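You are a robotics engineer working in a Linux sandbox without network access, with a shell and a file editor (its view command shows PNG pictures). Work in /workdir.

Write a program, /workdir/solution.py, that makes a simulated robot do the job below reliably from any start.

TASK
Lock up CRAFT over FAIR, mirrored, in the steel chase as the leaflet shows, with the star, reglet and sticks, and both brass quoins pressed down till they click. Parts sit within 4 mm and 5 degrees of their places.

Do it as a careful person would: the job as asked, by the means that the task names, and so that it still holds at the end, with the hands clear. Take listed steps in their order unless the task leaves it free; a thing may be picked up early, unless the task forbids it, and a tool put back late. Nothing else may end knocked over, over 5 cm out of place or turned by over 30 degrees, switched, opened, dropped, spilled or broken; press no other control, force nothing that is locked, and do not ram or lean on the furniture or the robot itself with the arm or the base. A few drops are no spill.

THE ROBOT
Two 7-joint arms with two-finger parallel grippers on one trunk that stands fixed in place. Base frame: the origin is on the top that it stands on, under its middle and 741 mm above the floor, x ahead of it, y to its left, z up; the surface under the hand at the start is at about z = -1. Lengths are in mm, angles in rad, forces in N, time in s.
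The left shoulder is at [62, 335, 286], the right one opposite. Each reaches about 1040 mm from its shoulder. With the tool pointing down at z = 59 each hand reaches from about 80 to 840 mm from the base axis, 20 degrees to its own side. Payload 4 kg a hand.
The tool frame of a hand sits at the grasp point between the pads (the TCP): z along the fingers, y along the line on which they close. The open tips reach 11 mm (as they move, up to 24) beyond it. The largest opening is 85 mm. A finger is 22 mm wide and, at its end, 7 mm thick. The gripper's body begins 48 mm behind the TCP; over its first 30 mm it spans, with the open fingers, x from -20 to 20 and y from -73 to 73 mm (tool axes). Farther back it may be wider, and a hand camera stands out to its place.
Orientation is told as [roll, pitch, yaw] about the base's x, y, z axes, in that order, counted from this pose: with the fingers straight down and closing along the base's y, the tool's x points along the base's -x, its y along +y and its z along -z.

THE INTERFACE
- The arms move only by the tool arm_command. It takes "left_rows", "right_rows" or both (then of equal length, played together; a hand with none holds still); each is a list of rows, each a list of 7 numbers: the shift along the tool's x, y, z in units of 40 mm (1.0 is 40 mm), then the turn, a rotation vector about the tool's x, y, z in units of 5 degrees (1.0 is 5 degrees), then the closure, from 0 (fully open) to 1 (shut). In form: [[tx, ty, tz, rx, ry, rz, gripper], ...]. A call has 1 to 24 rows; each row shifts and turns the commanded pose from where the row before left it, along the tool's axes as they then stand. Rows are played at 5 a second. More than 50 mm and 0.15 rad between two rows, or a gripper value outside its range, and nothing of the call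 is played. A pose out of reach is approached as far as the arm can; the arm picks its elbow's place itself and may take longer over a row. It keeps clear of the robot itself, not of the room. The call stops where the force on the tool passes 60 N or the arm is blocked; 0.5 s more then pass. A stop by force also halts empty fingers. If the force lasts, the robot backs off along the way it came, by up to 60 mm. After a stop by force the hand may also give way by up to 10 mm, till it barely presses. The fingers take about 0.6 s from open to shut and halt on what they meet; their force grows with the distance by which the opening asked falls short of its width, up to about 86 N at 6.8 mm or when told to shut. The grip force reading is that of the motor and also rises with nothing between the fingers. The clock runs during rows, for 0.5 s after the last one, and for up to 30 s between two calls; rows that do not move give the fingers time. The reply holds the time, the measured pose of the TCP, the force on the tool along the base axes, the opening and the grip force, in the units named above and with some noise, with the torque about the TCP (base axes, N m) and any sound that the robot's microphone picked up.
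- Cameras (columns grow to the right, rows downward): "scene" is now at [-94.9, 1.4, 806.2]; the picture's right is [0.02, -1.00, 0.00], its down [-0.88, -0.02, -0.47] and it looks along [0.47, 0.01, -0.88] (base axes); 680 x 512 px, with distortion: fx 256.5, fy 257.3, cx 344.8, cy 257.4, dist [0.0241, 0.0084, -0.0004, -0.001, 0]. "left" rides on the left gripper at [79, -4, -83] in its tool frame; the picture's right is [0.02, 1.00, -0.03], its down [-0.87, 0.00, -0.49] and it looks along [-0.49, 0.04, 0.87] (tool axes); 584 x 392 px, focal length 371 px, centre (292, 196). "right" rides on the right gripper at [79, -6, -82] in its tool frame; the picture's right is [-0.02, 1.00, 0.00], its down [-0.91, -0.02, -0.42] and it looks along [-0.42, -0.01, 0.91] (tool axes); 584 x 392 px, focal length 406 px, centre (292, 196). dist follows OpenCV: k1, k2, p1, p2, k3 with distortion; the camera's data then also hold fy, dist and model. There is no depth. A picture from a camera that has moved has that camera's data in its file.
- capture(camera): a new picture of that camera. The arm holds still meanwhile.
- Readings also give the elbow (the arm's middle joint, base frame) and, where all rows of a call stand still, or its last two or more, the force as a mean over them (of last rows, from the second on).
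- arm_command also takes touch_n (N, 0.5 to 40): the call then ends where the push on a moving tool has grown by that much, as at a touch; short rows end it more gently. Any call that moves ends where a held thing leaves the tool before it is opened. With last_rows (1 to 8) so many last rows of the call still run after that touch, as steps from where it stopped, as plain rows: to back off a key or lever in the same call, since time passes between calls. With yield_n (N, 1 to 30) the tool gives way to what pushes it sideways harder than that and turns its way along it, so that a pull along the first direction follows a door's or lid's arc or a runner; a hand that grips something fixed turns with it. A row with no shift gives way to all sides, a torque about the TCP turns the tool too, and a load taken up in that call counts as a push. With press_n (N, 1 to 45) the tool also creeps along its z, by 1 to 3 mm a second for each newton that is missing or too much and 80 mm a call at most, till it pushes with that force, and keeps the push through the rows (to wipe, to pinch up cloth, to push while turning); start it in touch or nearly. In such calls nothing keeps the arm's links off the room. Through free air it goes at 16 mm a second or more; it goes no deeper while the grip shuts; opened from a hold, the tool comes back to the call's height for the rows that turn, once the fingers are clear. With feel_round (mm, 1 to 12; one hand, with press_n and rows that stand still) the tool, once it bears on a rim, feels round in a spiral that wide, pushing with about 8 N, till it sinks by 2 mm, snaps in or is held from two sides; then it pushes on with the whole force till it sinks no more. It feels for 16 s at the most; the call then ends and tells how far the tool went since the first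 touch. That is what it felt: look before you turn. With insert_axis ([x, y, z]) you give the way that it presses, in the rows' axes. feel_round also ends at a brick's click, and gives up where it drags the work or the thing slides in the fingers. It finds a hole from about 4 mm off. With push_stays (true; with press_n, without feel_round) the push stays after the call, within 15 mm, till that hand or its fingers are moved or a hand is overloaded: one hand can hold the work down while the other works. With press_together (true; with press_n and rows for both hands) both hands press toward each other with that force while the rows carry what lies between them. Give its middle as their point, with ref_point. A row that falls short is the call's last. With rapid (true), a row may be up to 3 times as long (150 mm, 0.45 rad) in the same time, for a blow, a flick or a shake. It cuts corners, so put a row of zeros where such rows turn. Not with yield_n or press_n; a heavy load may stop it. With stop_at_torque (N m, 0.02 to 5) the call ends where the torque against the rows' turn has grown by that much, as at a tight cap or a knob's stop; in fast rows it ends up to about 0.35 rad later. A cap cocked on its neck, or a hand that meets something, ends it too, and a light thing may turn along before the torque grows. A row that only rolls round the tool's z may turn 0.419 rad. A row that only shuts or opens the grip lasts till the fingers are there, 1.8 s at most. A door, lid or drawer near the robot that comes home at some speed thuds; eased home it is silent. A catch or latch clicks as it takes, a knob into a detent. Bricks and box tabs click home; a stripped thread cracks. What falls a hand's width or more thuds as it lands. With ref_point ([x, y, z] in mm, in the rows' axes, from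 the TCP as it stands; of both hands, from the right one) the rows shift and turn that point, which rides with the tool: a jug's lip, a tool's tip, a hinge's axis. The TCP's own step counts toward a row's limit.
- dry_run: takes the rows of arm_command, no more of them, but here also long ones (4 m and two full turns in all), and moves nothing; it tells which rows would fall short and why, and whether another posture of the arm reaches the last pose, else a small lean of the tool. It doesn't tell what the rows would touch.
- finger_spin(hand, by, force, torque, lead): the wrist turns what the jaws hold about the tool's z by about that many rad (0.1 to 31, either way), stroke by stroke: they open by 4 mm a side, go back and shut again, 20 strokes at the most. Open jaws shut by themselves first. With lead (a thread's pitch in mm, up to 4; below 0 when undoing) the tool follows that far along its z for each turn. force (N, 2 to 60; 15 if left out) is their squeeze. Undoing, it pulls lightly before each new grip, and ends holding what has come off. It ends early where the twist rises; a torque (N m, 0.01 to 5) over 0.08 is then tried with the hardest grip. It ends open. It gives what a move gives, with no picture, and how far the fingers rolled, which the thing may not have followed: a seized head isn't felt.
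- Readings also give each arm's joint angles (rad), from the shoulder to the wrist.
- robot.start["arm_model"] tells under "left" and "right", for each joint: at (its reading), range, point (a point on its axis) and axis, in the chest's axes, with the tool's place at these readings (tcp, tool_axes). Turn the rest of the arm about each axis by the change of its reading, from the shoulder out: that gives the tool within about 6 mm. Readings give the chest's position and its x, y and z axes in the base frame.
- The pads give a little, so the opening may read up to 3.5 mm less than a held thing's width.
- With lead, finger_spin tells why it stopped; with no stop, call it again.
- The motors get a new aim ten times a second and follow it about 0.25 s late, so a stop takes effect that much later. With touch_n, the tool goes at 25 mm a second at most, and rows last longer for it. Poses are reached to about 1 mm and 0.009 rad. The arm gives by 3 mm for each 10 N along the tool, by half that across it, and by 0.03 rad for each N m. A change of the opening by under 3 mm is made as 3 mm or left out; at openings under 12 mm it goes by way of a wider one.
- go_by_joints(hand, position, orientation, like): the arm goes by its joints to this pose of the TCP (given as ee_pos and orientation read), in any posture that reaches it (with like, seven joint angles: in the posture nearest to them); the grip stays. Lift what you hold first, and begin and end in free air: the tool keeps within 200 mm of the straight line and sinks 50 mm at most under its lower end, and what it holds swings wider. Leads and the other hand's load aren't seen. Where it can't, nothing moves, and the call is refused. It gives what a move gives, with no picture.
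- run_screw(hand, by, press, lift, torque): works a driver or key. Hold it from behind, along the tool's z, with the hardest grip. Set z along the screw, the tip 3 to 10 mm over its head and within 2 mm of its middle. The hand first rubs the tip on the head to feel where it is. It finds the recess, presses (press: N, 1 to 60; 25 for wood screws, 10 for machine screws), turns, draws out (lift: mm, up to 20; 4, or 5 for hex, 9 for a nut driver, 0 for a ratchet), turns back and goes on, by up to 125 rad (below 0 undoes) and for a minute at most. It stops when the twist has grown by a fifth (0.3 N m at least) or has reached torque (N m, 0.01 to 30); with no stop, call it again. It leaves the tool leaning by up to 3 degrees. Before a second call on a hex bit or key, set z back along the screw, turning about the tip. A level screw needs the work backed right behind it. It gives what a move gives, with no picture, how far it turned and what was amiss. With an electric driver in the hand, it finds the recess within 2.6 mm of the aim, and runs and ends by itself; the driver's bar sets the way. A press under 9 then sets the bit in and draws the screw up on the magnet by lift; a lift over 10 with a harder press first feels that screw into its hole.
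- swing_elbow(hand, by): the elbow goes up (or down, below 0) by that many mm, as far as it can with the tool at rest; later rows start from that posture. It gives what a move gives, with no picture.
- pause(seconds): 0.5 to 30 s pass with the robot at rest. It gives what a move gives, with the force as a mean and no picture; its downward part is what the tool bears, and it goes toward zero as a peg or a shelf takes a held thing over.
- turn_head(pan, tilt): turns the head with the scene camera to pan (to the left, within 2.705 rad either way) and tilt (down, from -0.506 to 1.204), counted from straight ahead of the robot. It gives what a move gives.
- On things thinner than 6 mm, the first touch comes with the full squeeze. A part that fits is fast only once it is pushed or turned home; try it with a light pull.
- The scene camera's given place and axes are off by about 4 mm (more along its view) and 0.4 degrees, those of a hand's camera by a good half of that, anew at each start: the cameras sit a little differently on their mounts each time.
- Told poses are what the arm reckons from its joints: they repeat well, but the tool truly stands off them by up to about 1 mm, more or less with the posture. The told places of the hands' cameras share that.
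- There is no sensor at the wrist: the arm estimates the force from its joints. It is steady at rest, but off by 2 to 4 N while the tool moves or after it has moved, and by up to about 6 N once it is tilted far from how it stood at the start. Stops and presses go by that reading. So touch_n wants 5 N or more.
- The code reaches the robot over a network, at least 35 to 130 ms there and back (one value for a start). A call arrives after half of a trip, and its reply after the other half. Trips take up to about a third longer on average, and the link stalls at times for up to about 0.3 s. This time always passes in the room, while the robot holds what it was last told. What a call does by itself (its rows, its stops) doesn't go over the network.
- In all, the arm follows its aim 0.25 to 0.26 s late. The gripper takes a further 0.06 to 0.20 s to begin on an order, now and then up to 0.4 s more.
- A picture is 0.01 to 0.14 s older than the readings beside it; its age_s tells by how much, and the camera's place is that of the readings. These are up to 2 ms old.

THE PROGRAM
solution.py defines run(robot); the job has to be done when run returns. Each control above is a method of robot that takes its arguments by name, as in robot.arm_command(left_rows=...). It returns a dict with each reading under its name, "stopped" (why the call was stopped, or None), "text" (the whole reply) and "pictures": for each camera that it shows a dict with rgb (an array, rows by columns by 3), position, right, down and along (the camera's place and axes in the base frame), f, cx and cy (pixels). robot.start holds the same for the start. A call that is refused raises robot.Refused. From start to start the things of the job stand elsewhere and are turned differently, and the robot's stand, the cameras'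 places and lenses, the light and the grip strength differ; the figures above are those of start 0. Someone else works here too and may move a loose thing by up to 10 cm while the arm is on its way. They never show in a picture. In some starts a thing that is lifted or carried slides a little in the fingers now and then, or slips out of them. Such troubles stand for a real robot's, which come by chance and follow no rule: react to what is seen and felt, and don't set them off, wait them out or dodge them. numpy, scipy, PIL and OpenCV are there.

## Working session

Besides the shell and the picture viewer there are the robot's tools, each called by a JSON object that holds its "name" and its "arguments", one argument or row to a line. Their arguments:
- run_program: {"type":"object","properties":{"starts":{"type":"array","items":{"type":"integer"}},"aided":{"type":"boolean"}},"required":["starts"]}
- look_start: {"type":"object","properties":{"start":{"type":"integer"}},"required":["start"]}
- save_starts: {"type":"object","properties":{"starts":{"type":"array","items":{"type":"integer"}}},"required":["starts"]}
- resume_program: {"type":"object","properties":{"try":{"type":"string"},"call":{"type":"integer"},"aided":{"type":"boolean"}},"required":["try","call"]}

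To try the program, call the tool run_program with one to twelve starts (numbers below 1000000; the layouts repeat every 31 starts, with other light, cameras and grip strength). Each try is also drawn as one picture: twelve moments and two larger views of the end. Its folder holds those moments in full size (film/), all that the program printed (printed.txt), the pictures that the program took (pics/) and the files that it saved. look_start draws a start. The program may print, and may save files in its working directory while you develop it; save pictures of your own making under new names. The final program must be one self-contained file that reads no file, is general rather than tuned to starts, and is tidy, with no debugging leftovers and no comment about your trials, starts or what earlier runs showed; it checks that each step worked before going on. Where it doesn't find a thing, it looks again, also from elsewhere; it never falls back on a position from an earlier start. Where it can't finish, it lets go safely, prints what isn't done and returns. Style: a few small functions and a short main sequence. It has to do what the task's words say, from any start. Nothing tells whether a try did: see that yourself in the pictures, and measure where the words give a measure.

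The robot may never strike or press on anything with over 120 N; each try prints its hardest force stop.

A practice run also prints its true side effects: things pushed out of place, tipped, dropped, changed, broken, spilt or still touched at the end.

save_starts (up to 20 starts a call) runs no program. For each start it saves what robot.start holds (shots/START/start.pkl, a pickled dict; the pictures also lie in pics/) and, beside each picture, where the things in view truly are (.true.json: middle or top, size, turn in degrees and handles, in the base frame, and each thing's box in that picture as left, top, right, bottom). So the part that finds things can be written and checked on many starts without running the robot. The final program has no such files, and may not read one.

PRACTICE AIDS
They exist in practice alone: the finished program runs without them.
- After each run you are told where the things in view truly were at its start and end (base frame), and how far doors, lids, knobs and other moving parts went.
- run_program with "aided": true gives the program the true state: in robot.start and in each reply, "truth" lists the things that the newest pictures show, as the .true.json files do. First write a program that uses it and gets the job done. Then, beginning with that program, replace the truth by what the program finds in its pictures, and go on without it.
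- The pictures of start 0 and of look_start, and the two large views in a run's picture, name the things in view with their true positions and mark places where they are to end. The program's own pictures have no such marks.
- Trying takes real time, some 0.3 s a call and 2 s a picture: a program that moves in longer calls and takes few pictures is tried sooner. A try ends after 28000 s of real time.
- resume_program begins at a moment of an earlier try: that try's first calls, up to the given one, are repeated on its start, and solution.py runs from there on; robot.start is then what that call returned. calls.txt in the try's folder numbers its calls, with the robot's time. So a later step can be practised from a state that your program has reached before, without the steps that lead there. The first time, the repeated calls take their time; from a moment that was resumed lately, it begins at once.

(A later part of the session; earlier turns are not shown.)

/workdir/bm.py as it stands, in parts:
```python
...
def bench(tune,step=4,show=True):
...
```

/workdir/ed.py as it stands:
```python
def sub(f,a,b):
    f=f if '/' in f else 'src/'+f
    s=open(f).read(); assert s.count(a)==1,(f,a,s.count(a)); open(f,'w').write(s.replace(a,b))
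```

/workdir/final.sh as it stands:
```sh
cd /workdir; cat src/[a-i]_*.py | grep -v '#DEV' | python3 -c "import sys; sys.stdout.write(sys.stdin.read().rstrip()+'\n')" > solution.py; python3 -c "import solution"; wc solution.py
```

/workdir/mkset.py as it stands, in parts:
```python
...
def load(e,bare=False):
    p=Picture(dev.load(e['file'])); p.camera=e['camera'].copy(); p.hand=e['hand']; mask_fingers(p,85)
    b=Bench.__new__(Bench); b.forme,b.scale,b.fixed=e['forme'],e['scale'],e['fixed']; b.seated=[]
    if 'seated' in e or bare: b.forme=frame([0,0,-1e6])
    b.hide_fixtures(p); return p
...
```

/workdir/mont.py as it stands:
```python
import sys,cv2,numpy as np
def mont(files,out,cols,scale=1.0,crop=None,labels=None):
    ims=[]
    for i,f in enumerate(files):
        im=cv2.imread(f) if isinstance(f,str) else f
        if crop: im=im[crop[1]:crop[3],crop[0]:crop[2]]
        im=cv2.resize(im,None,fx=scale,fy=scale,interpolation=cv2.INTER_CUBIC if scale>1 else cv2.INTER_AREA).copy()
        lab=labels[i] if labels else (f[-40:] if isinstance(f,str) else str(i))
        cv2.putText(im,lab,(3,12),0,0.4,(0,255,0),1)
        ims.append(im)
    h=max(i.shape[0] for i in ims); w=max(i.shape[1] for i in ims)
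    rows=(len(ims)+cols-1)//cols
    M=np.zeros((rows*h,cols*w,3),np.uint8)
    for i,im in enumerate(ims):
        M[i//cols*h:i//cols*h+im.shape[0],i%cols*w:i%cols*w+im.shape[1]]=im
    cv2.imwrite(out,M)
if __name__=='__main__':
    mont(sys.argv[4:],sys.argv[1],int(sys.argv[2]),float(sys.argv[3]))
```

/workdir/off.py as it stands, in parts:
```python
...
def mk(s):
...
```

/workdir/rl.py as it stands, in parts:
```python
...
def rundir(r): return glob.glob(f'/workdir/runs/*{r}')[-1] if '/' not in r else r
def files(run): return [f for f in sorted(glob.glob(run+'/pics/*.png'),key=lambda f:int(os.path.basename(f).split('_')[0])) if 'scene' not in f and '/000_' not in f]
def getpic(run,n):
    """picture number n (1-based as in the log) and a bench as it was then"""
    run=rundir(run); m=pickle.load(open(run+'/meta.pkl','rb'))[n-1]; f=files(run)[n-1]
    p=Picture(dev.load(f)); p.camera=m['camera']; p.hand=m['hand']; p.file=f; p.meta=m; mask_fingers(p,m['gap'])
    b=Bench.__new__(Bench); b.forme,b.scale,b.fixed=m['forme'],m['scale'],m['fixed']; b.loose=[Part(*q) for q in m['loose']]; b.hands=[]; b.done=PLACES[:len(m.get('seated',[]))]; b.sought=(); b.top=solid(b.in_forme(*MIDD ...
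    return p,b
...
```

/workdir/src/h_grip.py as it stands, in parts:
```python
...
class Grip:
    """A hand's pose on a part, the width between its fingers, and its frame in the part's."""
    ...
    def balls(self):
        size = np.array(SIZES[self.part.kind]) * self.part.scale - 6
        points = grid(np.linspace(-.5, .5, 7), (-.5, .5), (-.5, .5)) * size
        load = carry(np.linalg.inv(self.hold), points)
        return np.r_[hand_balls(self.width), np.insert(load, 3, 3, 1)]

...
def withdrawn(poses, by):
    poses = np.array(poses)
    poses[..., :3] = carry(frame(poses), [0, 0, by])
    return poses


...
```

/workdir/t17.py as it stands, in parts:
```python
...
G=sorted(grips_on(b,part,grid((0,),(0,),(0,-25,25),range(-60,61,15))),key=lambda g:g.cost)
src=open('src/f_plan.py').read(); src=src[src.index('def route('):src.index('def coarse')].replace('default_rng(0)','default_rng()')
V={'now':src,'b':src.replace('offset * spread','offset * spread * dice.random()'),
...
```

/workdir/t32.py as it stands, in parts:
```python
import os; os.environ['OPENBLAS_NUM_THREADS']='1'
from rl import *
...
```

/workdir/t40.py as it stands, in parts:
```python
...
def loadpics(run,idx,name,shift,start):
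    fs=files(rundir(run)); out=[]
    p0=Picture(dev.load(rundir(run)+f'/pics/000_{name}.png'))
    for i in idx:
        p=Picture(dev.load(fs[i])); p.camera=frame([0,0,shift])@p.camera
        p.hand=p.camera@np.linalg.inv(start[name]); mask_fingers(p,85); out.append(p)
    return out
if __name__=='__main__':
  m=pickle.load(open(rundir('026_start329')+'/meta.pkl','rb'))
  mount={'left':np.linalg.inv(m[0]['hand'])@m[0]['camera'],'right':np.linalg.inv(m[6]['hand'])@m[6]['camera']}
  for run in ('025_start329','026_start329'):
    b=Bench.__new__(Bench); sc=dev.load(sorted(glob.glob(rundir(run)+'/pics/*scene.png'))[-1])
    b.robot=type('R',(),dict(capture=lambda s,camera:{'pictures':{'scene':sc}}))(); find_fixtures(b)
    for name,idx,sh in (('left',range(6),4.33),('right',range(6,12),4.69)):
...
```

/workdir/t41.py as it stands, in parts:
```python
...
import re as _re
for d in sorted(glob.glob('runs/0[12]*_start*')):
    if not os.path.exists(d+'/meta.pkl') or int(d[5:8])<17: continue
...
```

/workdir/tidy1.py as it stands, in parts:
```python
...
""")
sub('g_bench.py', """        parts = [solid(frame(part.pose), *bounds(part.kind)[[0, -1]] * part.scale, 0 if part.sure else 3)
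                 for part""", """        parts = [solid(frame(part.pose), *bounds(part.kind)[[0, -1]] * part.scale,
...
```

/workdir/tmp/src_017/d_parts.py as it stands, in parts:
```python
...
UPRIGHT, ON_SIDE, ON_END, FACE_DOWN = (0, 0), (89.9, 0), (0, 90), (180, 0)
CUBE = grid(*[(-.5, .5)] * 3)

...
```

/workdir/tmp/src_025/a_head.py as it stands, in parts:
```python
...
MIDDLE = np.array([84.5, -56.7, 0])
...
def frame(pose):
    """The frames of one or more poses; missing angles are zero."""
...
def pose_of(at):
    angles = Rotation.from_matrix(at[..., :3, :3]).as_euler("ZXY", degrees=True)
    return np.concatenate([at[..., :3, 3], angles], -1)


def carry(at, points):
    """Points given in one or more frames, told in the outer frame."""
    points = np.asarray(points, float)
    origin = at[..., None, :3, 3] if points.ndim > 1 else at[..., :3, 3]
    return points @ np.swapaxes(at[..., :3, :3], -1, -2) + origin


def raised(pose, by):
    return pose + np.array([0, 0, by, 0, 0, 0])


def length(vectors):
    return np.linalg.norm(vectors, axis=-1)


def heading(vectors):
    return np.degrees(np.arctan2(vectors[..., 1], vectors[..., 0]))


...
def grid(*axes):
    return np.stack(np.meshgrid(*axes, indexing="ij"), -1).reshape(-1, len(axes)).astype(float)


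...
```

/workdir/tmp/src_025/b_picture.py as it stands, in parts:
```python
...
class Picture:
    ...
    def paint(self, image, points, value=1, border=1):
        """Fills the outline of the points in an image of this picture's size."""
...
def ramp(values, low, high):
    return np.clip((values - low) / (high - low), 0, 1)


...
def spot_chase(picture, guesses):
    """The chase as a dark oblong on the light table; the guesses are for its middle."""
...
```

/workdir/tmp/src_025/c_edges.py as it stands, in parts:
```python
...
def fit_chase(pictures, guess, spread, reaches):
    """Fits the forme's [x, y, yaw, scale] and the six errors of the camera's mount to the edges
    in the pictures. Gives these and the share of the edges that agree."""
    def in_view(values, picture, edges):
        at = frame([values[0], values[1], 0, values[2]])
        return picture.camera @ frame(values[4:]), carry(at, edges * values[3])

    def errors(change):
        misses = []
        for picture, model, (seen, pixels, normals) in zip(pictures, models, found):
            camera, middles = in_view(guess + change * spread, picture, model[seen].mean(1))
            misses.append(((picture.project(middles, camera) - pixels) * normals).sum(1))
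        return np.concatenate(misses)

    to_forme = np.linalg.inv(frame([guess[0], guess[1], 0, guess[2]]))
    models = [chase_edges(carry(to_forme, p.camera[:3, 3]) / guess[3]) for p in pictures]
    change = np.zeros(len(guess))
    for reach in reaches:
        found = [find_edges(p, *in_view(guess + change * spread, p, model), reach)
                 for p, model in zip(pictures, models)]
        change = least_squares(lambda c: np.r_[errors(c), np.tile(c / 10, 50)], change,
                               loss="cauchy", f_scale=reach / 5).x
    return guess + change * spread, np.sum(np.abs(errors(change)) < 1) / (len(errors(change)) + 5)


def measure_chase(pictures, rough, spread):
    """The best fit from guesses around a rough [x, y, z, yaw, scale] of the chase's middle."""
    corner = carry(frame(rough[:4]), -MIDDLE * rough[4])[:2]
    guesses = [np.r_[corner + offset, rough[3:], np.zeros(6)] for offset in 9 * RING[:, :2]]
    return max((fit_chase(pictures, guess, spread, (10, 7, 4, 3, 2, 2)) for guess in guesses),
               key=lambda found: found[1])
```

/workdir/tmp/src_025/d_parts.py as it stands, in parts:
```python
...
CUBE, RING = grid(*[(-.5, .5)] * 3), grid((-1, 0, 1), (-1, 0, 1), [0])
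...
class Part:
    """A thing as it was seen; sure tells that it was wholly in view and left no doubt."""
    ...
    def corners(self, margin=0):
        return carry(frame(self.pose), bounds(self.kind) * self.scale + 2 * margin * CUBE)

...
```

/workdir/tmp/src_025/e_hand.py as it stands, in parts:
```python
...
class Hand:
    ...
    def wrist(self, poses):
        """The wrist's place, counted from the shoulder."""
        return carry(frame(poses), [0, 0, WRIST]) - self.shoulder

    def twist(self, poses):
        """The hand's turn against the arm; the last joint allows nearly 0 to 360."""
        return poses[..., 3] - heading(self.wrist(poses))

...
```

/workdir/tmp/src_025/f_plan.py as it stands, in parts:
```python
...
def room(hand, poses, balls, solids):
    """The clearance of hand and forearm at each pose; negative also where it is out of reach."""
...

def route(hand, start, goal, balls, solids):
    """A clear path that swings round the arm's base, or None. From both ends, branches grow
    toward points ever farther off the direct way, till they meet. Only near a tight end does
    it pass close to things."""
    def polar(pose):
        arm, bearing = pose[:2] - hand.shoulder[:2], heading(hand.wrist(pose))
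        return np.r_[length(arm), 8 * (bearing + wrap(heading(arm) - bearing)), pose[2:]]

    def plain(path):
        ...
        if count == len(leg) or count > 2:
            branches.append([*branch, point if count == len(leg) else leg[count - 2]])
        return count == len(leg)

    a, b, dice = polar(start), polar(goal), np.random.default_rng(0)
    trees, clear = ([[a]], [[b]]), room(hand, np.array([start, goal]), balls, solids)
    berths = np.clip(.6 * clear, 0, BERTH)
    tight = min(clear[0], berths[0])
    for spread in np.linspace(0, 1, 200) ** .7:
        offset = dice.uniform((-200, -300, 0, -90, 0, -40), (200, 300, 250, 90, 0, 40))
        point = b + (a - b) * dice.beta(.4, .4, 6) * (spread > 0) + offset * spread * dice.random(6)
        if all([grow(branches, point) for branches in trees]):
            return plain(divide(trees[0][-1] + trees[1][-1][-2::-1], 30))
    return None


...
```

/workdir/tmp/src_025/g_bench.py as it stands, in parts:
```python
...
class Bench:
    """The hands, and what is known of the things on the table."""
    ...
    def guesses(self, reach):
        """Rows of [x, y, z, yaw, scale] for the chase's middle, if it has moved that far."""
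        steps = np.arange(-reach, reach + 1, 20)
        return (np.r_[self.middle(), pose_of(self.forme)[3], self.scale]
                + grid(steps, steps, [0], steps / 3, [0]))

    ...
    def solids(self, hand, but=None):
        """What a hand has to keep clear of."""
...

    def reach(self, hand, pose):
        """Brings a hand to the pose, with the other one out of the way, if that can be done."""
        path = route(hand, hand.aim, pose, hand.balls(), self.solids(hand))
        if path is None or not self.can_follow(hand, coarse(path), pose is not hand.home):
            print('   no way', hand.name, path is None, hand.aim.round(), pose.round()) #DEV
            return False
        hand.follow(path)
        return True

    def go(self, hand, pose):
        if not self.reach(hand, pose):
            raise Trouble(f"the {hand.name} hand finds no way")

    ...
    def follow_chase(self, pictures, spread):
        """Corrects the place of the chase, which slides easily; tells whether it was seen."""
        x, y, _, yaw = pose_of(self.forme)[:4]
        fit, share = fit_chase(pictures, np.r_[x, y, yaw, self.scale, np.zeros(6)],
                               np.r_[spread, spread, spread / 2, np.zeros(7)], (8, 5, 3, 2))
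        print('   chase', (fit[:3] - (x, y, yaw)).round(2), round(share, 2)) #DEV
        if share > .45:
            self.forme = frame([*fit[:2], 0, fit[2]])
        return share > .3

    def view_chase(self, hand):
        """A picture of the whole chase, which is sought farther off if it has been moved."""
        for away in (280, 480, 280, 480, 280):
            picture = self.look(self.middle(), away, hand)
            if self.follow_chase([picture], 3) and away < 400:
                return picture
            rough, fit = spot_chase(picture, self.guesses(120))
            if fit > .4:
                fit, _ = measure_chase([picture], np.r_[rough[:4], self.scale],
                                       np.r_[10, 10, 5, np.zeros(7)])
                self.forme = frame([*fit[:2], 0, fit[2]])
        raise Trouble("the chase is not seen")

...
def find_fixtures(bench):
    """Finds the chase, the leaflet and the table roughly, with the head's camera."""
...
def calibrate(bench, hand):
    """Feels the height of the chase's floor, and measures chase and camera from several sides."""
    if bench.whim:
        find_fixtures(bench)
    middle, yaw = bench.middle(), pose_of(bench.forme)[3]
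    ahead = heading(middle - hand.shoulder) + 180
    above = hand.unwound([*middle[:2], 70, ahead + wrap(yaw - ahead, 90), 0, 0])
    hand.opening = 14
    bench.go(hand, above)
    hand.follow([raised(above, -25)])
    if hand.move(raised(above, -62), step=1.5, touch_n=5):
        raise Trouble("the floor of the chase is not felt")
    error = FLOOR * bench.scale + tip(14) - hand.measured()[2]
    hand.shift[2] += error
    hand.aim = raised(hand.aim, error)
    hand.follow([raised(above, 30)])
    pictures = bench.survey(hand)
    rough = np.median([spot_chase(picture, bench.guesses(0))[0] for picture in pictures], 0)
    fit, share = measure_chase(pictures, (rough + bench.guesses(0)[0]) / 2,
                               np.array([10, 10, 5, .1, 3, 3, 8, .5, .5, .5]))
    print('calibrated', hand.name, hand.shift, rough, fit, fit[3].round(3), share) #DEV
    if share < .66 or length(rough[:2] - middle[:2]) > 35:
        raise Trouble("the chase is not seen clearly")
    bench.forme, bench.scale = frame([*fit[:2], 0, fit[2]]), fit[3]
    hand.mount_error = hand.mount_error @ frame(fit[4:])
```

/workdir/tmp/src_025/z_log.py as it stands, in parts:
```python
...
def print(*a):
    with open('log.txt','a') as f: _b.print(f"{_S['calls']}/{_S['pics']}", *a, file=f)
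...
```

```bash
cd /workdir && cat > t42.py <<'EOF'
import os; os.environ['OPENBLAS_NUM_THREADS']='1'
from t40 import *
from multiprocessing import Pool
cv2.setNumThreads(1)
src=open('src/c_edges.py').read().replace("np.sum(np.abs(errors(change)) < 1) / (len(errors(change)) + 5)","(np.sum(np.abs(errors(change)) < 1), len(errors(change)), [int((np.abs(e)<1).sum()) for e in np.split(errors(change), np.cumsum([f[0].sum() for f in found])[:-1])])")
exec(src,rl.__dict__); rl.print=lambda *a:None
m=pickle.load(open(rundir('026_start329')+'/meta.pkl','rb'))
mount={'left':np.linalg.inv(m[0]['hand'])@m[0]['camera'],'right':np.linalg.inv(m[6]['hand'])@m[6]['camera']}
def one(d):
    run=os.path.abspath(d); out=[]
    fs=files(run)
    if len(fs)<13 or not all('left' in f[-9:] for f in fs[:6]) or not all('right' in f[-9:] for f in fs[6:12]): return None
    b=Bench.__new__(Bench); sc=dev.load(sorted(glob.glob(run+'/pics/*scene.png'))[-1])
    b.robot=type('R',(),dict(capture=lambda s,camera:{'pictures':{'scene':sc}}))(); find_fixtures(b)
    for name,idx in (('left',range(6)),('right',range(6,12))):
        if os.path.exists(d+'/meta.pkl'): pictures=[getpic(run,i+1)[0] for i in idx]
        else: pictures=loadpics(run,idx,name,4.4,mount)
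        rough = np.median([spot_chase(picture, b.guesses(0))[0] for picture in pictures], 0)
        r=(rough + b.guesses(0)[0]) / 2
        corner = carry(frame(r[:4]), -MIDDLE * r[4])[:2]
        res=[rl.fit_chase(pictures, np.r_[corner + o, r[3:], np.zeros(6)], np.array([10, 10, 5, .1, 3, 3, 8, .5, .5, .5]), (10, 7, 4, 3, 2, 2)) for o in 9*RING[:,:2]]
        res.sort(key=lambda x:-x[1][0]); fit=res[0][0]
        same=[x for x in res if length(x[0][[0,1,4,5]]-fit[[0,1,4,5]])<2.5]; other=[x for x in res if length(x[0][[0,1,4,5]]-fit[[0,1,4,5]])>=2.5]
        o=f"{d[5:]} {name[0]} {fit[:2].round(1)} k{fit[3]:.3f} off{length(corner-fit[:2]):.0f} n={len(same)} {res[0][1][0]}/{res[0][1][1]} min{min(res[0][1][2])}"
        if other: o+=f" || {other[0][1][0]}/{other[0][1][1]} min{min(other[0][1][2])} d{length(other[0][0][[0,1,4,5]]-fit[[0,1,4,5]]):.0f} maxshare {max(x[1][0]/(x[1][1]+5) for x in other):.2f}"
        out.append(o); b.forme, b.scale = frame([*fit[:2], 0, fit[2]]), fit[3]
    return '\n'.join(out)
if __name__=='__main__':
    ds=[d for d in sorted(glob.glob('runs/0[12]*_start*')) if int(d[5:8])>=17 and os.path.exists(d+'/meta.pkl')]+['runs/025_start329']
    with Pool(2) as p:
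        for x in p.imap(one,ds):
            if x: print(x,flush=True)
EOF
time python3 t42.py
```

```text
017_start221 l [ 583.9 -115.2] k1.006 off1 n=4 284/342 min30 || 201/280 min15 d10 maxshare 0.75
017_start221 r [ 583.4 -114.5] k1.005 off2 n=6 417/468 min64 || 274/384 min23 d21 maxshare 0.73
017_start224 l [270.8 125.7] k0.974 off3 n=4 358/388 min52 || 224/298 min22 d4 maxshare 0.74
017_start224 r [271.1 126.6] k0.979 off1 n=6 395/410 min44 || 213/283 min12 d9 maxshare 0.74
017_start227 l [389.3 118. ] k0.978 off3 n=4 442/458 min62 || 301/359 min34 d9 maxshare 0.83
017_start227 r [389.5 118.4] k0.977 off1 n=5 365/382 min40 || 229/276 min20 d6 maxshare 0.83
017_start36 l [384.9 133.8] k1.094 off1 n=5 288/332 min33 || 188/261 min17 d9 maxshare 0.81
017_start36 r [385.2 133.7] k1.099 off1 n=7 336/378 min33 || 201/277 min1 d17 maxshare 0.71
018_start256 l [374.  178.5] k1.116 off4 n=4 364/447 min46 || 241/293 min29 d11 maxshare 0.81
018_start256 r [374.2 178.5] k1.120 off0 n=8 345/396 min35 || 199/256 min7 d18 maxshare 0.76
019_start221 l [ 584.  -115.2] k1.005 off2 n=4 279/338 min36 || 200/280 min13 d8 maxshare 0.80
019_start221 r [ 583.5 -114.5] k1.005 off1 n=7 413/467 min60 || 197/270 min23 d17 maxshare 0.72
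019_start254 l [560.1 -54.4] k1.040 off5 n=4 344/400 min46 || 220/257 min26 d17 maxshare 0.84
019_start254 r [560.3 -54.3] k1.036 off2 n=7 376/449 min50 || 236/303 min30 d11 maxshare 0.77
019_start257 l [394.3  57.1] k0.995 off4 n=6 419/434 min56 || 265/330 min37 d8 maxshare 0.89
019_start257 r [394.   57.8] k0.999 off2 n=8 365/380 min39 || 135/250 min1 d33 maxshare 0.53
019_start260 l [316.8  15.6] k1.055 off7 n=4 351/384 min40 || 199/217 min23 d17 maxshare 0.90
019_start260 r [316.6  16.8] k1.060 off1 n=8 376/428 min49 || 143/218 min13 d14 maxshare 0.64
019_start264 l [317.1  58. ] k0.970 off11 n=3 314/389 min42 || 215/298 min20 d14 maxshare 0.71
019_start264 r [316.6  58.4] k0.973 off6 n=4 301/364 min34 || 147/242 min13 d16 maxshare 0.60
019_start271 l [340.1 105.5] k0.990 off4 n=4 343/383 min47 || 216/252 min27 d12 maxshare 0.84
019_start271 r [340.4 104.9] k0.992 off1 n=5 293/322 min32 || 184/232 min14 d17 maxshare 0.78
019_start273 l [376.7 106.7] k0.998 off3 n=7 373/420 min34 || 228/273 min15 d5 maxshare 0.82
019_start273 r [378.2 107. ] k1.007 off2 n=5 320/372 min37 || 149/258 min11 d15 maxshare 0.66
019_start276 l [383.4 117.4] k1.003 off1 n=8 327/386 min23 || 141/240 min9 d21 maxshare 0.58
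019_start276 r [382.8 116.9] k1.005 off1 n=4 302/365 min28 || 207/293 min10 d5 maxshare 0.71
023_start282 l [385.9  12. ] k1.090 off3 n=6 327/368 min45 || 190/247 min10 d19 maxshare 0.75
023_start282 r [385.9  12.7] k1.097 off3 n=5 327/368 min34 || 224/306 min18 d6 maxshare 0.81
023_start290 l [377.1 182.3] k1.059 off3 n=8 311/379 min41 || 131/200 min17 d18 maxshare 0.64
023_start290 r [377.9 181.2] k1.069 off4 n=6 326/403 min23 || 209/323 min5 d8 maxshare 0.64
023_start291 l [316.7  16.3] k1.057 off3 n=7 388/412 min52 || 207/258 min23 d12 maxshare 0.79
023_start291 r [317.2  16.5] k1.059 off1 n=7 310/340 min44 || 177/240 min10 d19 maxshare 0.72
023_start292 l [352.6 195.9] k1.020 off2 n=6 310/346 min36 || 203/226 min14 d16 maxshare 0.88
023_start292 r [352.3 197.4] k1.025 off1 n=2 315/362 min42 || 209/244 min25 d16 maxshare 0.84
023_start294 l [378.  -36.7] k0.983 off2 n=7 327/361 min44 || 238/270 min20 d7 maxshare 0.88
023_start294 r [378.  -36.4] k0.984 off0 n=8 344/367 min42 || 152/226 min12 d20 maxshare 0.66
023_start295 l [317.3  57.3] k0.970 off2 n=8 389/417 min48 || 234/277 min30 d16 maxshare 0.83
023_start295 r [318.1  58.1] k0.976 off2 n=6 350/392 min44 || 220/272 min15 d15 maxshare 0.79
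023_start302 l [341.5 105.3] k0.992 off2 n=5 359/400 min50 || 244/275 min38 d16 maxshare 0.87
023_start302 r [340.8 105.1] k0.992 off0 n=4 344/373 min31 || 234/273 min21 d3 maxshare 0.84
023_start306 l [395.2 118.1] k0.980 off9 n=4 396/446 min50 || 288/335 min40 d10 maxshare 0.86
023_start306 r [394.6 119.4] k0.986 off1 n=7 344/373 min36 || 161/257 min16 d17 maxshare 0.61
024_start282 l [385.8  12.2] k1.092 off3 n=6 313/368 min44 || 182/237 min9 d19 maxshare 0.76
024_start282 r [385.9  12.5] k1.095 off3 n=7 370/395 min44 || 219/275 min20 d17 maxshare 0.84
024_start291 l [316.8  16.4] k1.059 off4 n=7 385/413 min50 || 225/271 min28 d11 maxshare 0.82
024_start291 r [317.2  16.6] k1.059 off0 n=7 302/343 min44 || 198/245 min12 d17 maxshare 0.79
024_start297 l [376.7  86.1] k0.982 off2 n=9 408/419 min50
024_start297 r [376.7  87.1] k0.986 off1 n=6 397/414 min48 || 238/278 min23 d16 maxshare 0.85
024_start301 l [376.6  58.4] k0.976 off5 n=6 398/418 min46 || 270/280 min36 d16 maxshare 0.95
024_start301 r [376.9  59.2] k0.980 off1 n=4 347/390 min47 || 238/287 min13 d4 maxshare 0.82
024_start305 l [365.3  59.1] k1.136 off3 n=6 397/433 min53 || 255/336 min28 d9 maxshare 0.77
024_start305 r [366.2  60.8] k1.142 off1 n=9 361/385 min41
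024_start308 l [381.4  40.7] k1.051 off6 n=5 381/404 min42 || 269/326 min26 d8 maxshare 0.84
024_start308 r [379.6  42.3] k1.056 off1 n=7 322/364 min31 || 182/289 min15 d10 maxshare 0.62
026_start329 l [384.3 117.4] k1.002 off2 n=4 315/350 min41 || 243/282 min30 d6 maxshare 0.85
026_start329 r [384.3 117.9] k1.002 off1 n=7 370/392 min27 || 171/257 min13 d18 maxshare 0.65
025_start329 l [384.  117.3] k1.001 off2 n=5 310/352 min39 || 222/287 min7 d6 maxshare 0.90
025_start329 r [384.2 117.9] k1.001 off1 n=7 383/413 min45 || 230/260 min4 d11 maxshare 0.87
real	3m49.337s
user	7m14.466s
sys	0m5.038s
```

```bash
cd /workdir && grep -n "RING" src/*.py; cat > t43.py <<'EOF'
from off import *
p,b0=getpic('026_start329',79); b=mk(19); b.forme,b.scale,b.fixed,b.loose,b.done=b0.forme,b0.scale,b0.fixed,b0.loose,b0.done
h=b.hands[1]; kind,hold=p.meta['grip']; pose=np.array([152,-158.1,23.3,164,0,59.9])
g=Grip(h,Part(kind,pose_of(frame(pose)@np.linalg.inv(hold)),b.scale),pose,47.4,hold); h.grip=g
S=b.solids(h); goal=np.array([306,-140,62,180,0,-30.])
for name,q in (('grip',pose),('wd',withdrawn(pose,45)),('up',raised(pose,45)),('goal',goal),('g2',np.array([251,-154,59,120,0,60.]))):
    print(name,length(h.wrist(q)).round(),heading(h.wrist(q)).round(),h.twist(q).round(),[float(room(h,q[None],g.balls(),[s])[0].round()) for s in S[:7]], room(h,q[None],g.balls(),S))
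for q in (withdrawn(pose,45),raised(pose,45)):
    r=route(h,q,goal,g.balls(),S); print(None if r is None else r.round()[::3])
EOF
python3 t43.py
```

```text
src/c_edges.py:60:    guesses = [np.r_[corner + offset, rough[3:], np.zeros(6)] for offset in 9 * RING[:, :2]]
src/d_parts.py:30:CUBE, RING = grid(*[(-.5, .5)] * 3), grid((-1, 0, 1), (-1, 0, 1), [0])
grip 315.0 124.0 40.0 [-0.0, 317.0, 64.0, 20.0, 34.0, 46.0, 331.0] [-0.02]
wd 338.0 128.0 36.0 [23.0, 335.0, 74.0, 33.0, 27.0, 39.0, 368.0] [22.55]
up 303.0 124.0 40.0 [45.0, 327.0, 64.0, 14.0, 52.0, 72.0, 334.0] [14.43]
goal 446.0 25.0 155.0 [36.0, 427.0, 222.0, 268.0, 229.0, 246.0, 104.0] [35.83]
g2 419.0 82.0 38.0 [36.0, 151.0, 154.0, 75.0, 60.0, 116.0, 232.0] [35.72]
[[ 115. -141.   51.  166.    0.   54.]
 [ 118. -122.   65.  172.    0.   37.]
 [ 124. -104.   83.  171.    0.   19.]
 [ 134.  -87.  103.  167.    0.   -0.]
 [ 145.  -69.  123.  163.    0.  -19.]
 [ 148.  -57.   79.  172.    0.  -28.]
 [ 184.  -62.   56.  176.    0.  -23.]
 [ 237.  -82.   59.  176.    0.  -13.]
 [ 280. -111.   62.  176.    0.  -12.]
 [ 306. -140.   62.  180.    0.  -30.]]
None
```

```bash
cd /workdir && python3 - <<'EOF'
from ed import sub
sub('c_edges.py', '''    in the pictures. Gives these and the share of the edges that agree."""''',
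 '''    in the pictures. Gives these, and the number and the share of the seen edges that agree."""''')
sub('c_edges.py', """    return guess + change * spread, np.sum(np.abs(errors(change)) < 1) / (len(errors(change)) + 5)
""", """    agree = np.abs(errors(change)) < 1
    return guess + change * spread, agree.sum(), agree.sum() / (len(agree) + 5)
""")
sub('c_edges.py', """    corner = carry(frame(rough[:4]), -MIDDLE * rough[4])[:2]
    guesses = [np.r_[corner + offset, rough[3:], np.zeros(6)] for offset in 9 * RING[:, :2]]
""", """    corner, steps = carry(frame(rough[:4]), -MIDDLE * rough[4])[:2], range(-10, 11, 5)
    guesses = [np.r_[corner + offset, rough[3:], np.zeros(6)] for offset in grid(steps, steps)]
""")
sub('d_parts.py', "CUBE, RING = grid(*[(-.5, .5)] * 3), grid((-1, 0, 1), (-1, 0, 1), [0])", "CUBE = grid(*[(-.5, .5)] * 3)")
sub('g_bench.py', """        fit, share = fit_chase(pictures, np.r_[x, y, yaw, self.scale, np.zeros(6)],
                               np.r_[""", """        fit, _, share = fit_chase(pictures, np.r_[x, y, yaw, self.scale, np.zeros(6)],
                                  np.r_[""")
sub('g_bench.py', """                fit, _ = measure_chase([picture], np.r_[rough[:4], self.scale],
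                                       np.r_[10, 10, 5, np.zeros(7)])
""", """                fit = measure_chase([picture], np.r_[rough[:4], self.scale],
                                    np.r_[10, 10, 5, np.zeros(7)])[0]
""")
sub('g_bench.py', """    fit, share = measure_chase(pictures, (rough + bench.guesses(0)[0]) / 2,
                               np.array([10, 10, 5, .1, 3, 3, 8, .5, .5, .5]))
    print('calibrated', hand.name, hand.shift, rough, fit, fit[3].round(3), share) #DEV
    if share < .66 or""", """    fit, count, share = measure_chase(pictures, (rough + bench.guesses(0)[0]) / 2,
                                      np.array([10, 10, 5, .1, 3, 3, 8, .5, .5, .5]))
    print('calibrated', hand.name, hand.shift, rough, fit, fit[3].round(3), count, share) #DEV
    if count < 200 or share < .66 or""")
sub('f_plan.py', "def route(hand, start, goal, balls, solids):", "def route(hand, start, goal, balls, solids, patience=1):")
sub('f_plan.py', "    for spread in np.linspace(0, 1, 200) ** .7:", "    for spread in ramp(np.arange(200 * patience), 0, 199) ** .7:")
sub('g_bench.py', "    def reach(self, hand, pose):", "    def reach(self, hand, pose, patience=1):")
sub('g_bench.py', "hand.balls(), self.solids(hand))\n        if path", "hand.balls(), self.solids(hand), patience)\n        if path")
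sub('g_bench.py', "        if not self.reach(hand, pose):\n            raise", "        if not self.reach(hand, pose, patience=8):\n            raise")
sub('./t43.py', """for q in (withdrawn(pose,45),raised(pose,45)):
    r=route(h,q,goal,g.balls(),S); print(None if r is None else r.round()[::3])""", """for k in range(8):
    t=time.time(); q=raised(pose,45)+np.random.randn(6)*[1,1,1,1,0,0]*(k>0)
    r=route(h,q,goal,g.balls(),S,8); print(round(time.time()-t,1),None if r is None else r.round()[::3] if k==0 else len(r))""")
EOF
python3 t43.py
```

```text
grip 315.0 124.0 40.0 [-0.0, 317.0, 64.0, 20.0, 34.0, 46.0, 331.0] [-0.02]
wd 338.0 128.0 36.0 [23.0, 335.0, 74.0, 33.0, 27.0, 39.0, 368.0] [22.55]
up 303.0 124.0 40.0 [45.0, 327.0, 64.0, 14.0, 52.0, 72.0, 334.0] [14.43]
goal 446.0 25.0 155.0 [36.0, 427.0, 222.0, 268.0, 229.0, 246.0, 104.0] [35.83]
g2 419.0 82.0 38.0 [36.0, 151.0, 154.0, 75.0, 60.0, 116.0, 232.0] [35.72]
0.5 [[ 148. -172.   87.  164.    0.   61.]
 [ 139. -198.  135.  162.    0.   57.]
 [ 144. -194.  161.  157.    0.   40.]
 [ 149. -191.  187.  151.    0.   24.]
 [ 154. -187.  213.  145.    0.    7.]
 [ 160. -184.  239.  140.    0.  -10.]
 [ 161. -178.  213.  155.    0.  -18.]
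 [ 162. -173.  187.  171.    0.  -25.]
 [ 172. -168.  152.  181.    0.  -30.]
 [ 201. -170.  101.  181.    0.  -30.]
 [ 242. -164.   66.  181.    0.  -30.]
 [ 306. -140.   62.  180.    0.  -30.]]
0.5 34
0.5 32
0.5 32
0.5 26
0.5 39
0.5 34
0.6 39
```

```bash
cd /workdir && cat > t44.py <<'EOF'
import os; os.environ['OPENBLAS_NUM_THREADS']='1'
from rl import *
import rl
from multiprocessing import Pool
cv2.setNumThreads(1)
def one(d):
    run=os.path.abspath(d); out=[]; n=0; sh=[]; mv=[]
    ns=[int(l.split()[0].split('/')[1]) for l in open(d+'/log.txt') if '  chase [' in l]
    for i in ns:
        p,b=getpic(run,i); g=p.meta['grip']; sp=1.5 if g else 3
        if g:
            held=Part(g[0],pose_of(p.hand@np.linalg.inv(g[1])),b.scale); p.paint(p.hidden,held.corners(3))
        x,y,_,yaw=pose_of(b.forme)[:4]
        res=[fit_chase([p],np.r_[x+o[0],y+o[1],yaw,b.scale,np.zeros(6)],np.r_[sp,sp,sp/2,np.zeros(7)],(8,5,3,2)) for o in grid((0,-3,3),(0,-3,3))]
        best=max(res,key=lambda r:r[1]); n+=1; sh.append(res[0][2])
        mid=lambda f:carry(frame([f[0],f[1],0,f[2]]),MIDDLE)
        mv.append(length(mid(res[0][0])-mid([x,y,yaw])))
        if length(mid(best[0])-mid(res[0][0]))>.8: out.append(f"  {i} {g and g[0]} one {(mid(res[0][0])-mid([x,y,yaw]))[:2].round(1)} {res[0][1]} {res[0][2]:.2f} best {(mid(best[0])-mid([x,y,yaw]))[:2].round(1)} {best[1]} {best[2]:.2f}")
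    return f"{d} n={n} minshare {min(sh):.2f} maxmove {max(mv):.1f}"+''.join('\n'+o for o in out)
if __name__=='__main__':
    ds=[d for d in sorted(glob.glob('runs/02[3-6]_start*')) if os.path.exists(d+'/meta.pkl')]
    with Pool(2) as p:
        for x in p.imap(one,ds): print(x,flush=True)
EOF
time python3 t44.py
```

```text
runs/023_start282 n=12 minshare 0.50 maxmove 1.5
  21 None one [0.4 0.2] 36 0.60 best [ 0.4 -0.9] 39 0.62
  41 None one [0.4 0.4] 28 0.50 best [-0.4 -0.8] 34 0.53
runs/023_start290 n=26 minshare 0.33 maxmove 2.5
  58 R one [ 0.5 -2.2] 11 0.33 best [ 1.7 -2.2] 21 0.62
  62 I one [ 0.4 -0.7] 18 0.49 best [ 0.4 -2.2] 22 0.56
  66 A one [1.5 0.1] 12 0.44 best [ 1.1 -3.2] 15 0.52
runs/023_start291 n=28 minshare 0.35 maxmove 1.4
  34 None one [ 0.7 -0.2] 47 0.85 best [0.9 1. ] 50 0.76
  42 None one [ 0.5 -0.3] 40 0.80 best [0.2 0.9] 46 0.71
  66 F one [1.1 0.1] 11 0.35 best [ 0.4 -1.1] 17 0.55
  67 None one [0.4 0.7] 40 0.71 best [ 0.2 -0.7] 55 0.81
  73 long stick one [-1.  -0.1] 16 0.53 best [-0.5  2.5] 18 0.56
runs/023_start292 n=26 minshare 0.48 maxmove 2.4
  32 T one [-0.5 -1.1] 19 0.59 best [-1.  -1.7] 20 0.65
  95 long quoin one [ 1.9 -0.4] 7 0.50 best [2.1 0.5] 8 0.53
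runs/023_start294 n=26 minshare 0.53 maxmove 3.0
  26 F one [ 0.3 -0.6] 35 0.81 best [ 0.1 -3.9] 38 0.86
  43 reglet one [-0.4  0.2] 19 0.59 best [0.7 0.1] 27 0.68
  66 None one [0.8 1.2] 39 0.66 best [1.6 1.3] 47 0.66
  76 long stick one [ 2.4 -0.3] 22 0.67 best [ 2.4 -3.3] 23 0.66
runs/023_start295 n=26 minshare 0.47 maxmove 1.8
  73 long stick one [1.3 0.1] 9 0.47 best [1.  3.1] 10 0.53
runs/023_start302 n=26 minshare 0.31 maxmove 2.3
  30 F one [-1.3 -0.4] 25 0.60 best [-1.1  0.4] 26 0.65
runs/023_start306 n=32 minshare 0.42 maxmove 1.9
  70 None one [-0.3  1.1] 35 0.60 best [0.7 1.1] 38 0.64
runs/024_start282 n=29 minshare 0.23 maxmove 2.1
  31 R one [-0.5  0.7] 31 0.79 best [-0.5  3.3] 32 0.84
  45 star one [0.2 0.6] 14 0.56 best [-0. -4.] 15 0.60
  80 long stick one [ 0.1 -0.4] 12 0.60 best [0.1 2.6] 14 0.67
  91 long quoin one [2.  0.6] 5 0.23 best [ 0.2 -3.2] 12 0.55
  92 long quoin one [-0.3 -0.7] 22 0.56 best [-0.1  0.6] 24 0.62
runs/024_start291 n=28 minshare 0.36 maxmove 1.9
  22 None one [ 0.7 -1.1] 36 0.72 best [0.4 0.2] 44 0.67
  34 None one [ 0.6 -0.9] 37 0.74 best [0.3 0.5] 43 0.66
  42 None one [-0.1 -0.3] 39 0.71 best [0.1 1.1] 44 0.67
  47 None one [0.3 0.3] 42 0.76 best [0.5 1.6] 46 0.70
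  57 star one [-0.5 -0.3] 19 0.46 best [-1.1 -0.8] 21 0.57
  76 None one [0.3 1.9] 44 0.79 best [0.1 0.4] 56 0.82
runs/024_start297 n=26 minshare 0.43 maxmove 2.5
  81 long stick one [ 2.5 -0.1] 10 0.43 best [ 1.  -2.7] 19 0.66
runs/024_start301 n=27 minshare 0.28 maxmove 2.0
  41 reglet one [-0.7 -0.9] 13 0.48 best [ 0.2 -1. ] 19 0.56
  70 long stick one [ 1.6 -1.2] 5 0.28 best [ 0.3 -3.5] 9 0.60
  82 long quoin one [ 1.7 -1. ] 8 0.36 best [ 0.5 -6. ] 12 0.55
runs/024_start305 n=27 minshare 0.25 maxmove 3.9
  20 None one [0.  0.4] 33 0.62 best [0.3 1.3] 44 0.64
  23 F one [ 0.8 -0.4] 25 0.60 best [ 0.7 -3.4] 26 0.63
  24 None one [-0.1  1.3] 34 0.64 best [0.3 2.1] 44 0.64
  32 None one [ 0.3 -0.7] 34 0.57 best [0.4 0.6] 43 0.62
  77 long quoin one [ 2.8 -2.3] 5 0.25 best [ 1.9 -3.8] 10 0.56
runs/024_start308 n=26 minshare 0.33 maxmove 1.4
  24 None one [ 0.8 -0.6] 35 0.60 best [-0.  -0.8] 44 0.63
  27 A one [0.5 0.6] 31 0.66 best [ 0.5 -0.3] 40 0.62
  68 long stick one [-0.2 -0. ] 13 0.33 best [-1.5 -0.3] 18 0.50
runs/026_start329 n=28 minshare 0.50 maxmove 1.3
real	2m1.671s
user	3m54.060s
sys	0m0.577s
```

```bash
cd /workdir && cat > t45.py <<'EOF'
from t40 import *
import rl
rl.print=lambda *a:None
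m=pickle.load(open(rundir('026_start329')+'/meta.pkl','rb'))
mount={'left':np.linalg.inv(m[0]['hand'])@m[0]['camera'],'right':np.linalg.inv(m[6]['hand'])@m[6]['camera']}
for run in ('025_start329','024_start301','019_start264','023_start292'):
    b=Bench.__new__(Bench); sc=dev.load(sorted(glob.glob(rundir(run)+'/pics/*scene.png'))[-1])
    b.robot=type('R',(),dict(capture=lambda s,camera:{'pictures':{'scene':sc}}))(); find_fixtures(b)
    for name,idx in (('left',range(6)),('right',range(6,12))):
        pictures=loadpics(run,idx,name,4.4,mount) if '025' in run else [getpic(run,i+1)[0] for i in idx]; t=time.time()
        rough = np.median([spot_chase(picture, b.guesses(0))[0] for picture in pictures], 0)
        fit,n,s=measure_chase(pictures,(rough + b.guesses(0)[0]) / 2,np.array([10, 10, 5, .1, 3, 3, 8, .5, .5, .5]))
        print(run,name,fit,n,round(s,2),round(time.time()-t,1)); b.forme, b.scale = frame([*fit[:2], 0, fit[2]]), fit[3]
EOF
python3 t45.py; sh final.sh; python3 lint.py; python3 off.py 2 12 19 25; rm -rf tmp/src_027; cp -r src tmp/src_027
```

```text
025_start329 left [383.8  117.34 -96.41   1.     2.71  -0.96   5.96  -0.09   0.2    0.19] 309 0.86 16.7
025_start329 right [384.21 117.9  -96.36   1.    -0.46   0.44  -0.58   0.02  -0.2    0.15] 386 0.91 14.5
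024_start301 left [376.56  58.46 -95.1    0.98   0.91  -0.36  -1.47   0.21  -0.23   0.16] 408 0.94 15.6
024_start301 right [376.87  59.26 -95.23   0.98  -0.51   0.64  -1.45   0.36  -0.    -0.13] 347 0.88 14.3
019_start264 left [317.08  57.94 -86.29   0.97  -1.31  -1.31   5.01   0.07  -0.15   0.07] 311 0.79 17.9
019_start264 right [316.59  58.47 -86.12   0.97   1.44   0.43   1.23  -0.     0.25  -0.11] 304 0.83 17.9
023_start292 left [352.44 195.78 -83.57   1.02   0.52   2.55   1.35  -0.05  -0.21   0.  ] 317 0.88 14.4
023_start292 right [352.33 197.37 -83.43   1.03  -1.13  -0.1   -4.48  -0.11   0.11  -0.18] 319 0.87 16.2
 1606  9707 76505 solution.py
attrs never read set()
long [] triple blank False
['            print(f"A step has failed: {trouble}.")', '        print("The forme is locked up: both quoins have clicked.")', '        print(f"Not done, since {trouble}. Not in place: {missing}.")']
[(22, 'grips_on'), (23, '__init__'), (23, 'find_parts'), (23, 'locate'), (23, 'search'), (24, 'calibrate'), (24, 'fit_chase'), (32, 'route')]
2 16s T:(39)r, A:r, F:r, short quoin:r, long quoin:Hr
12 18s star:(36)r, I:(26)r(26), short quoin:rrr, long quoin:(36)Hr
19 12s A:r, A:r, short quoin:r, long quoin:Hr
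25 13s R:(39)r, F:(37), short quoin:rrr, long quoin:Hr
```

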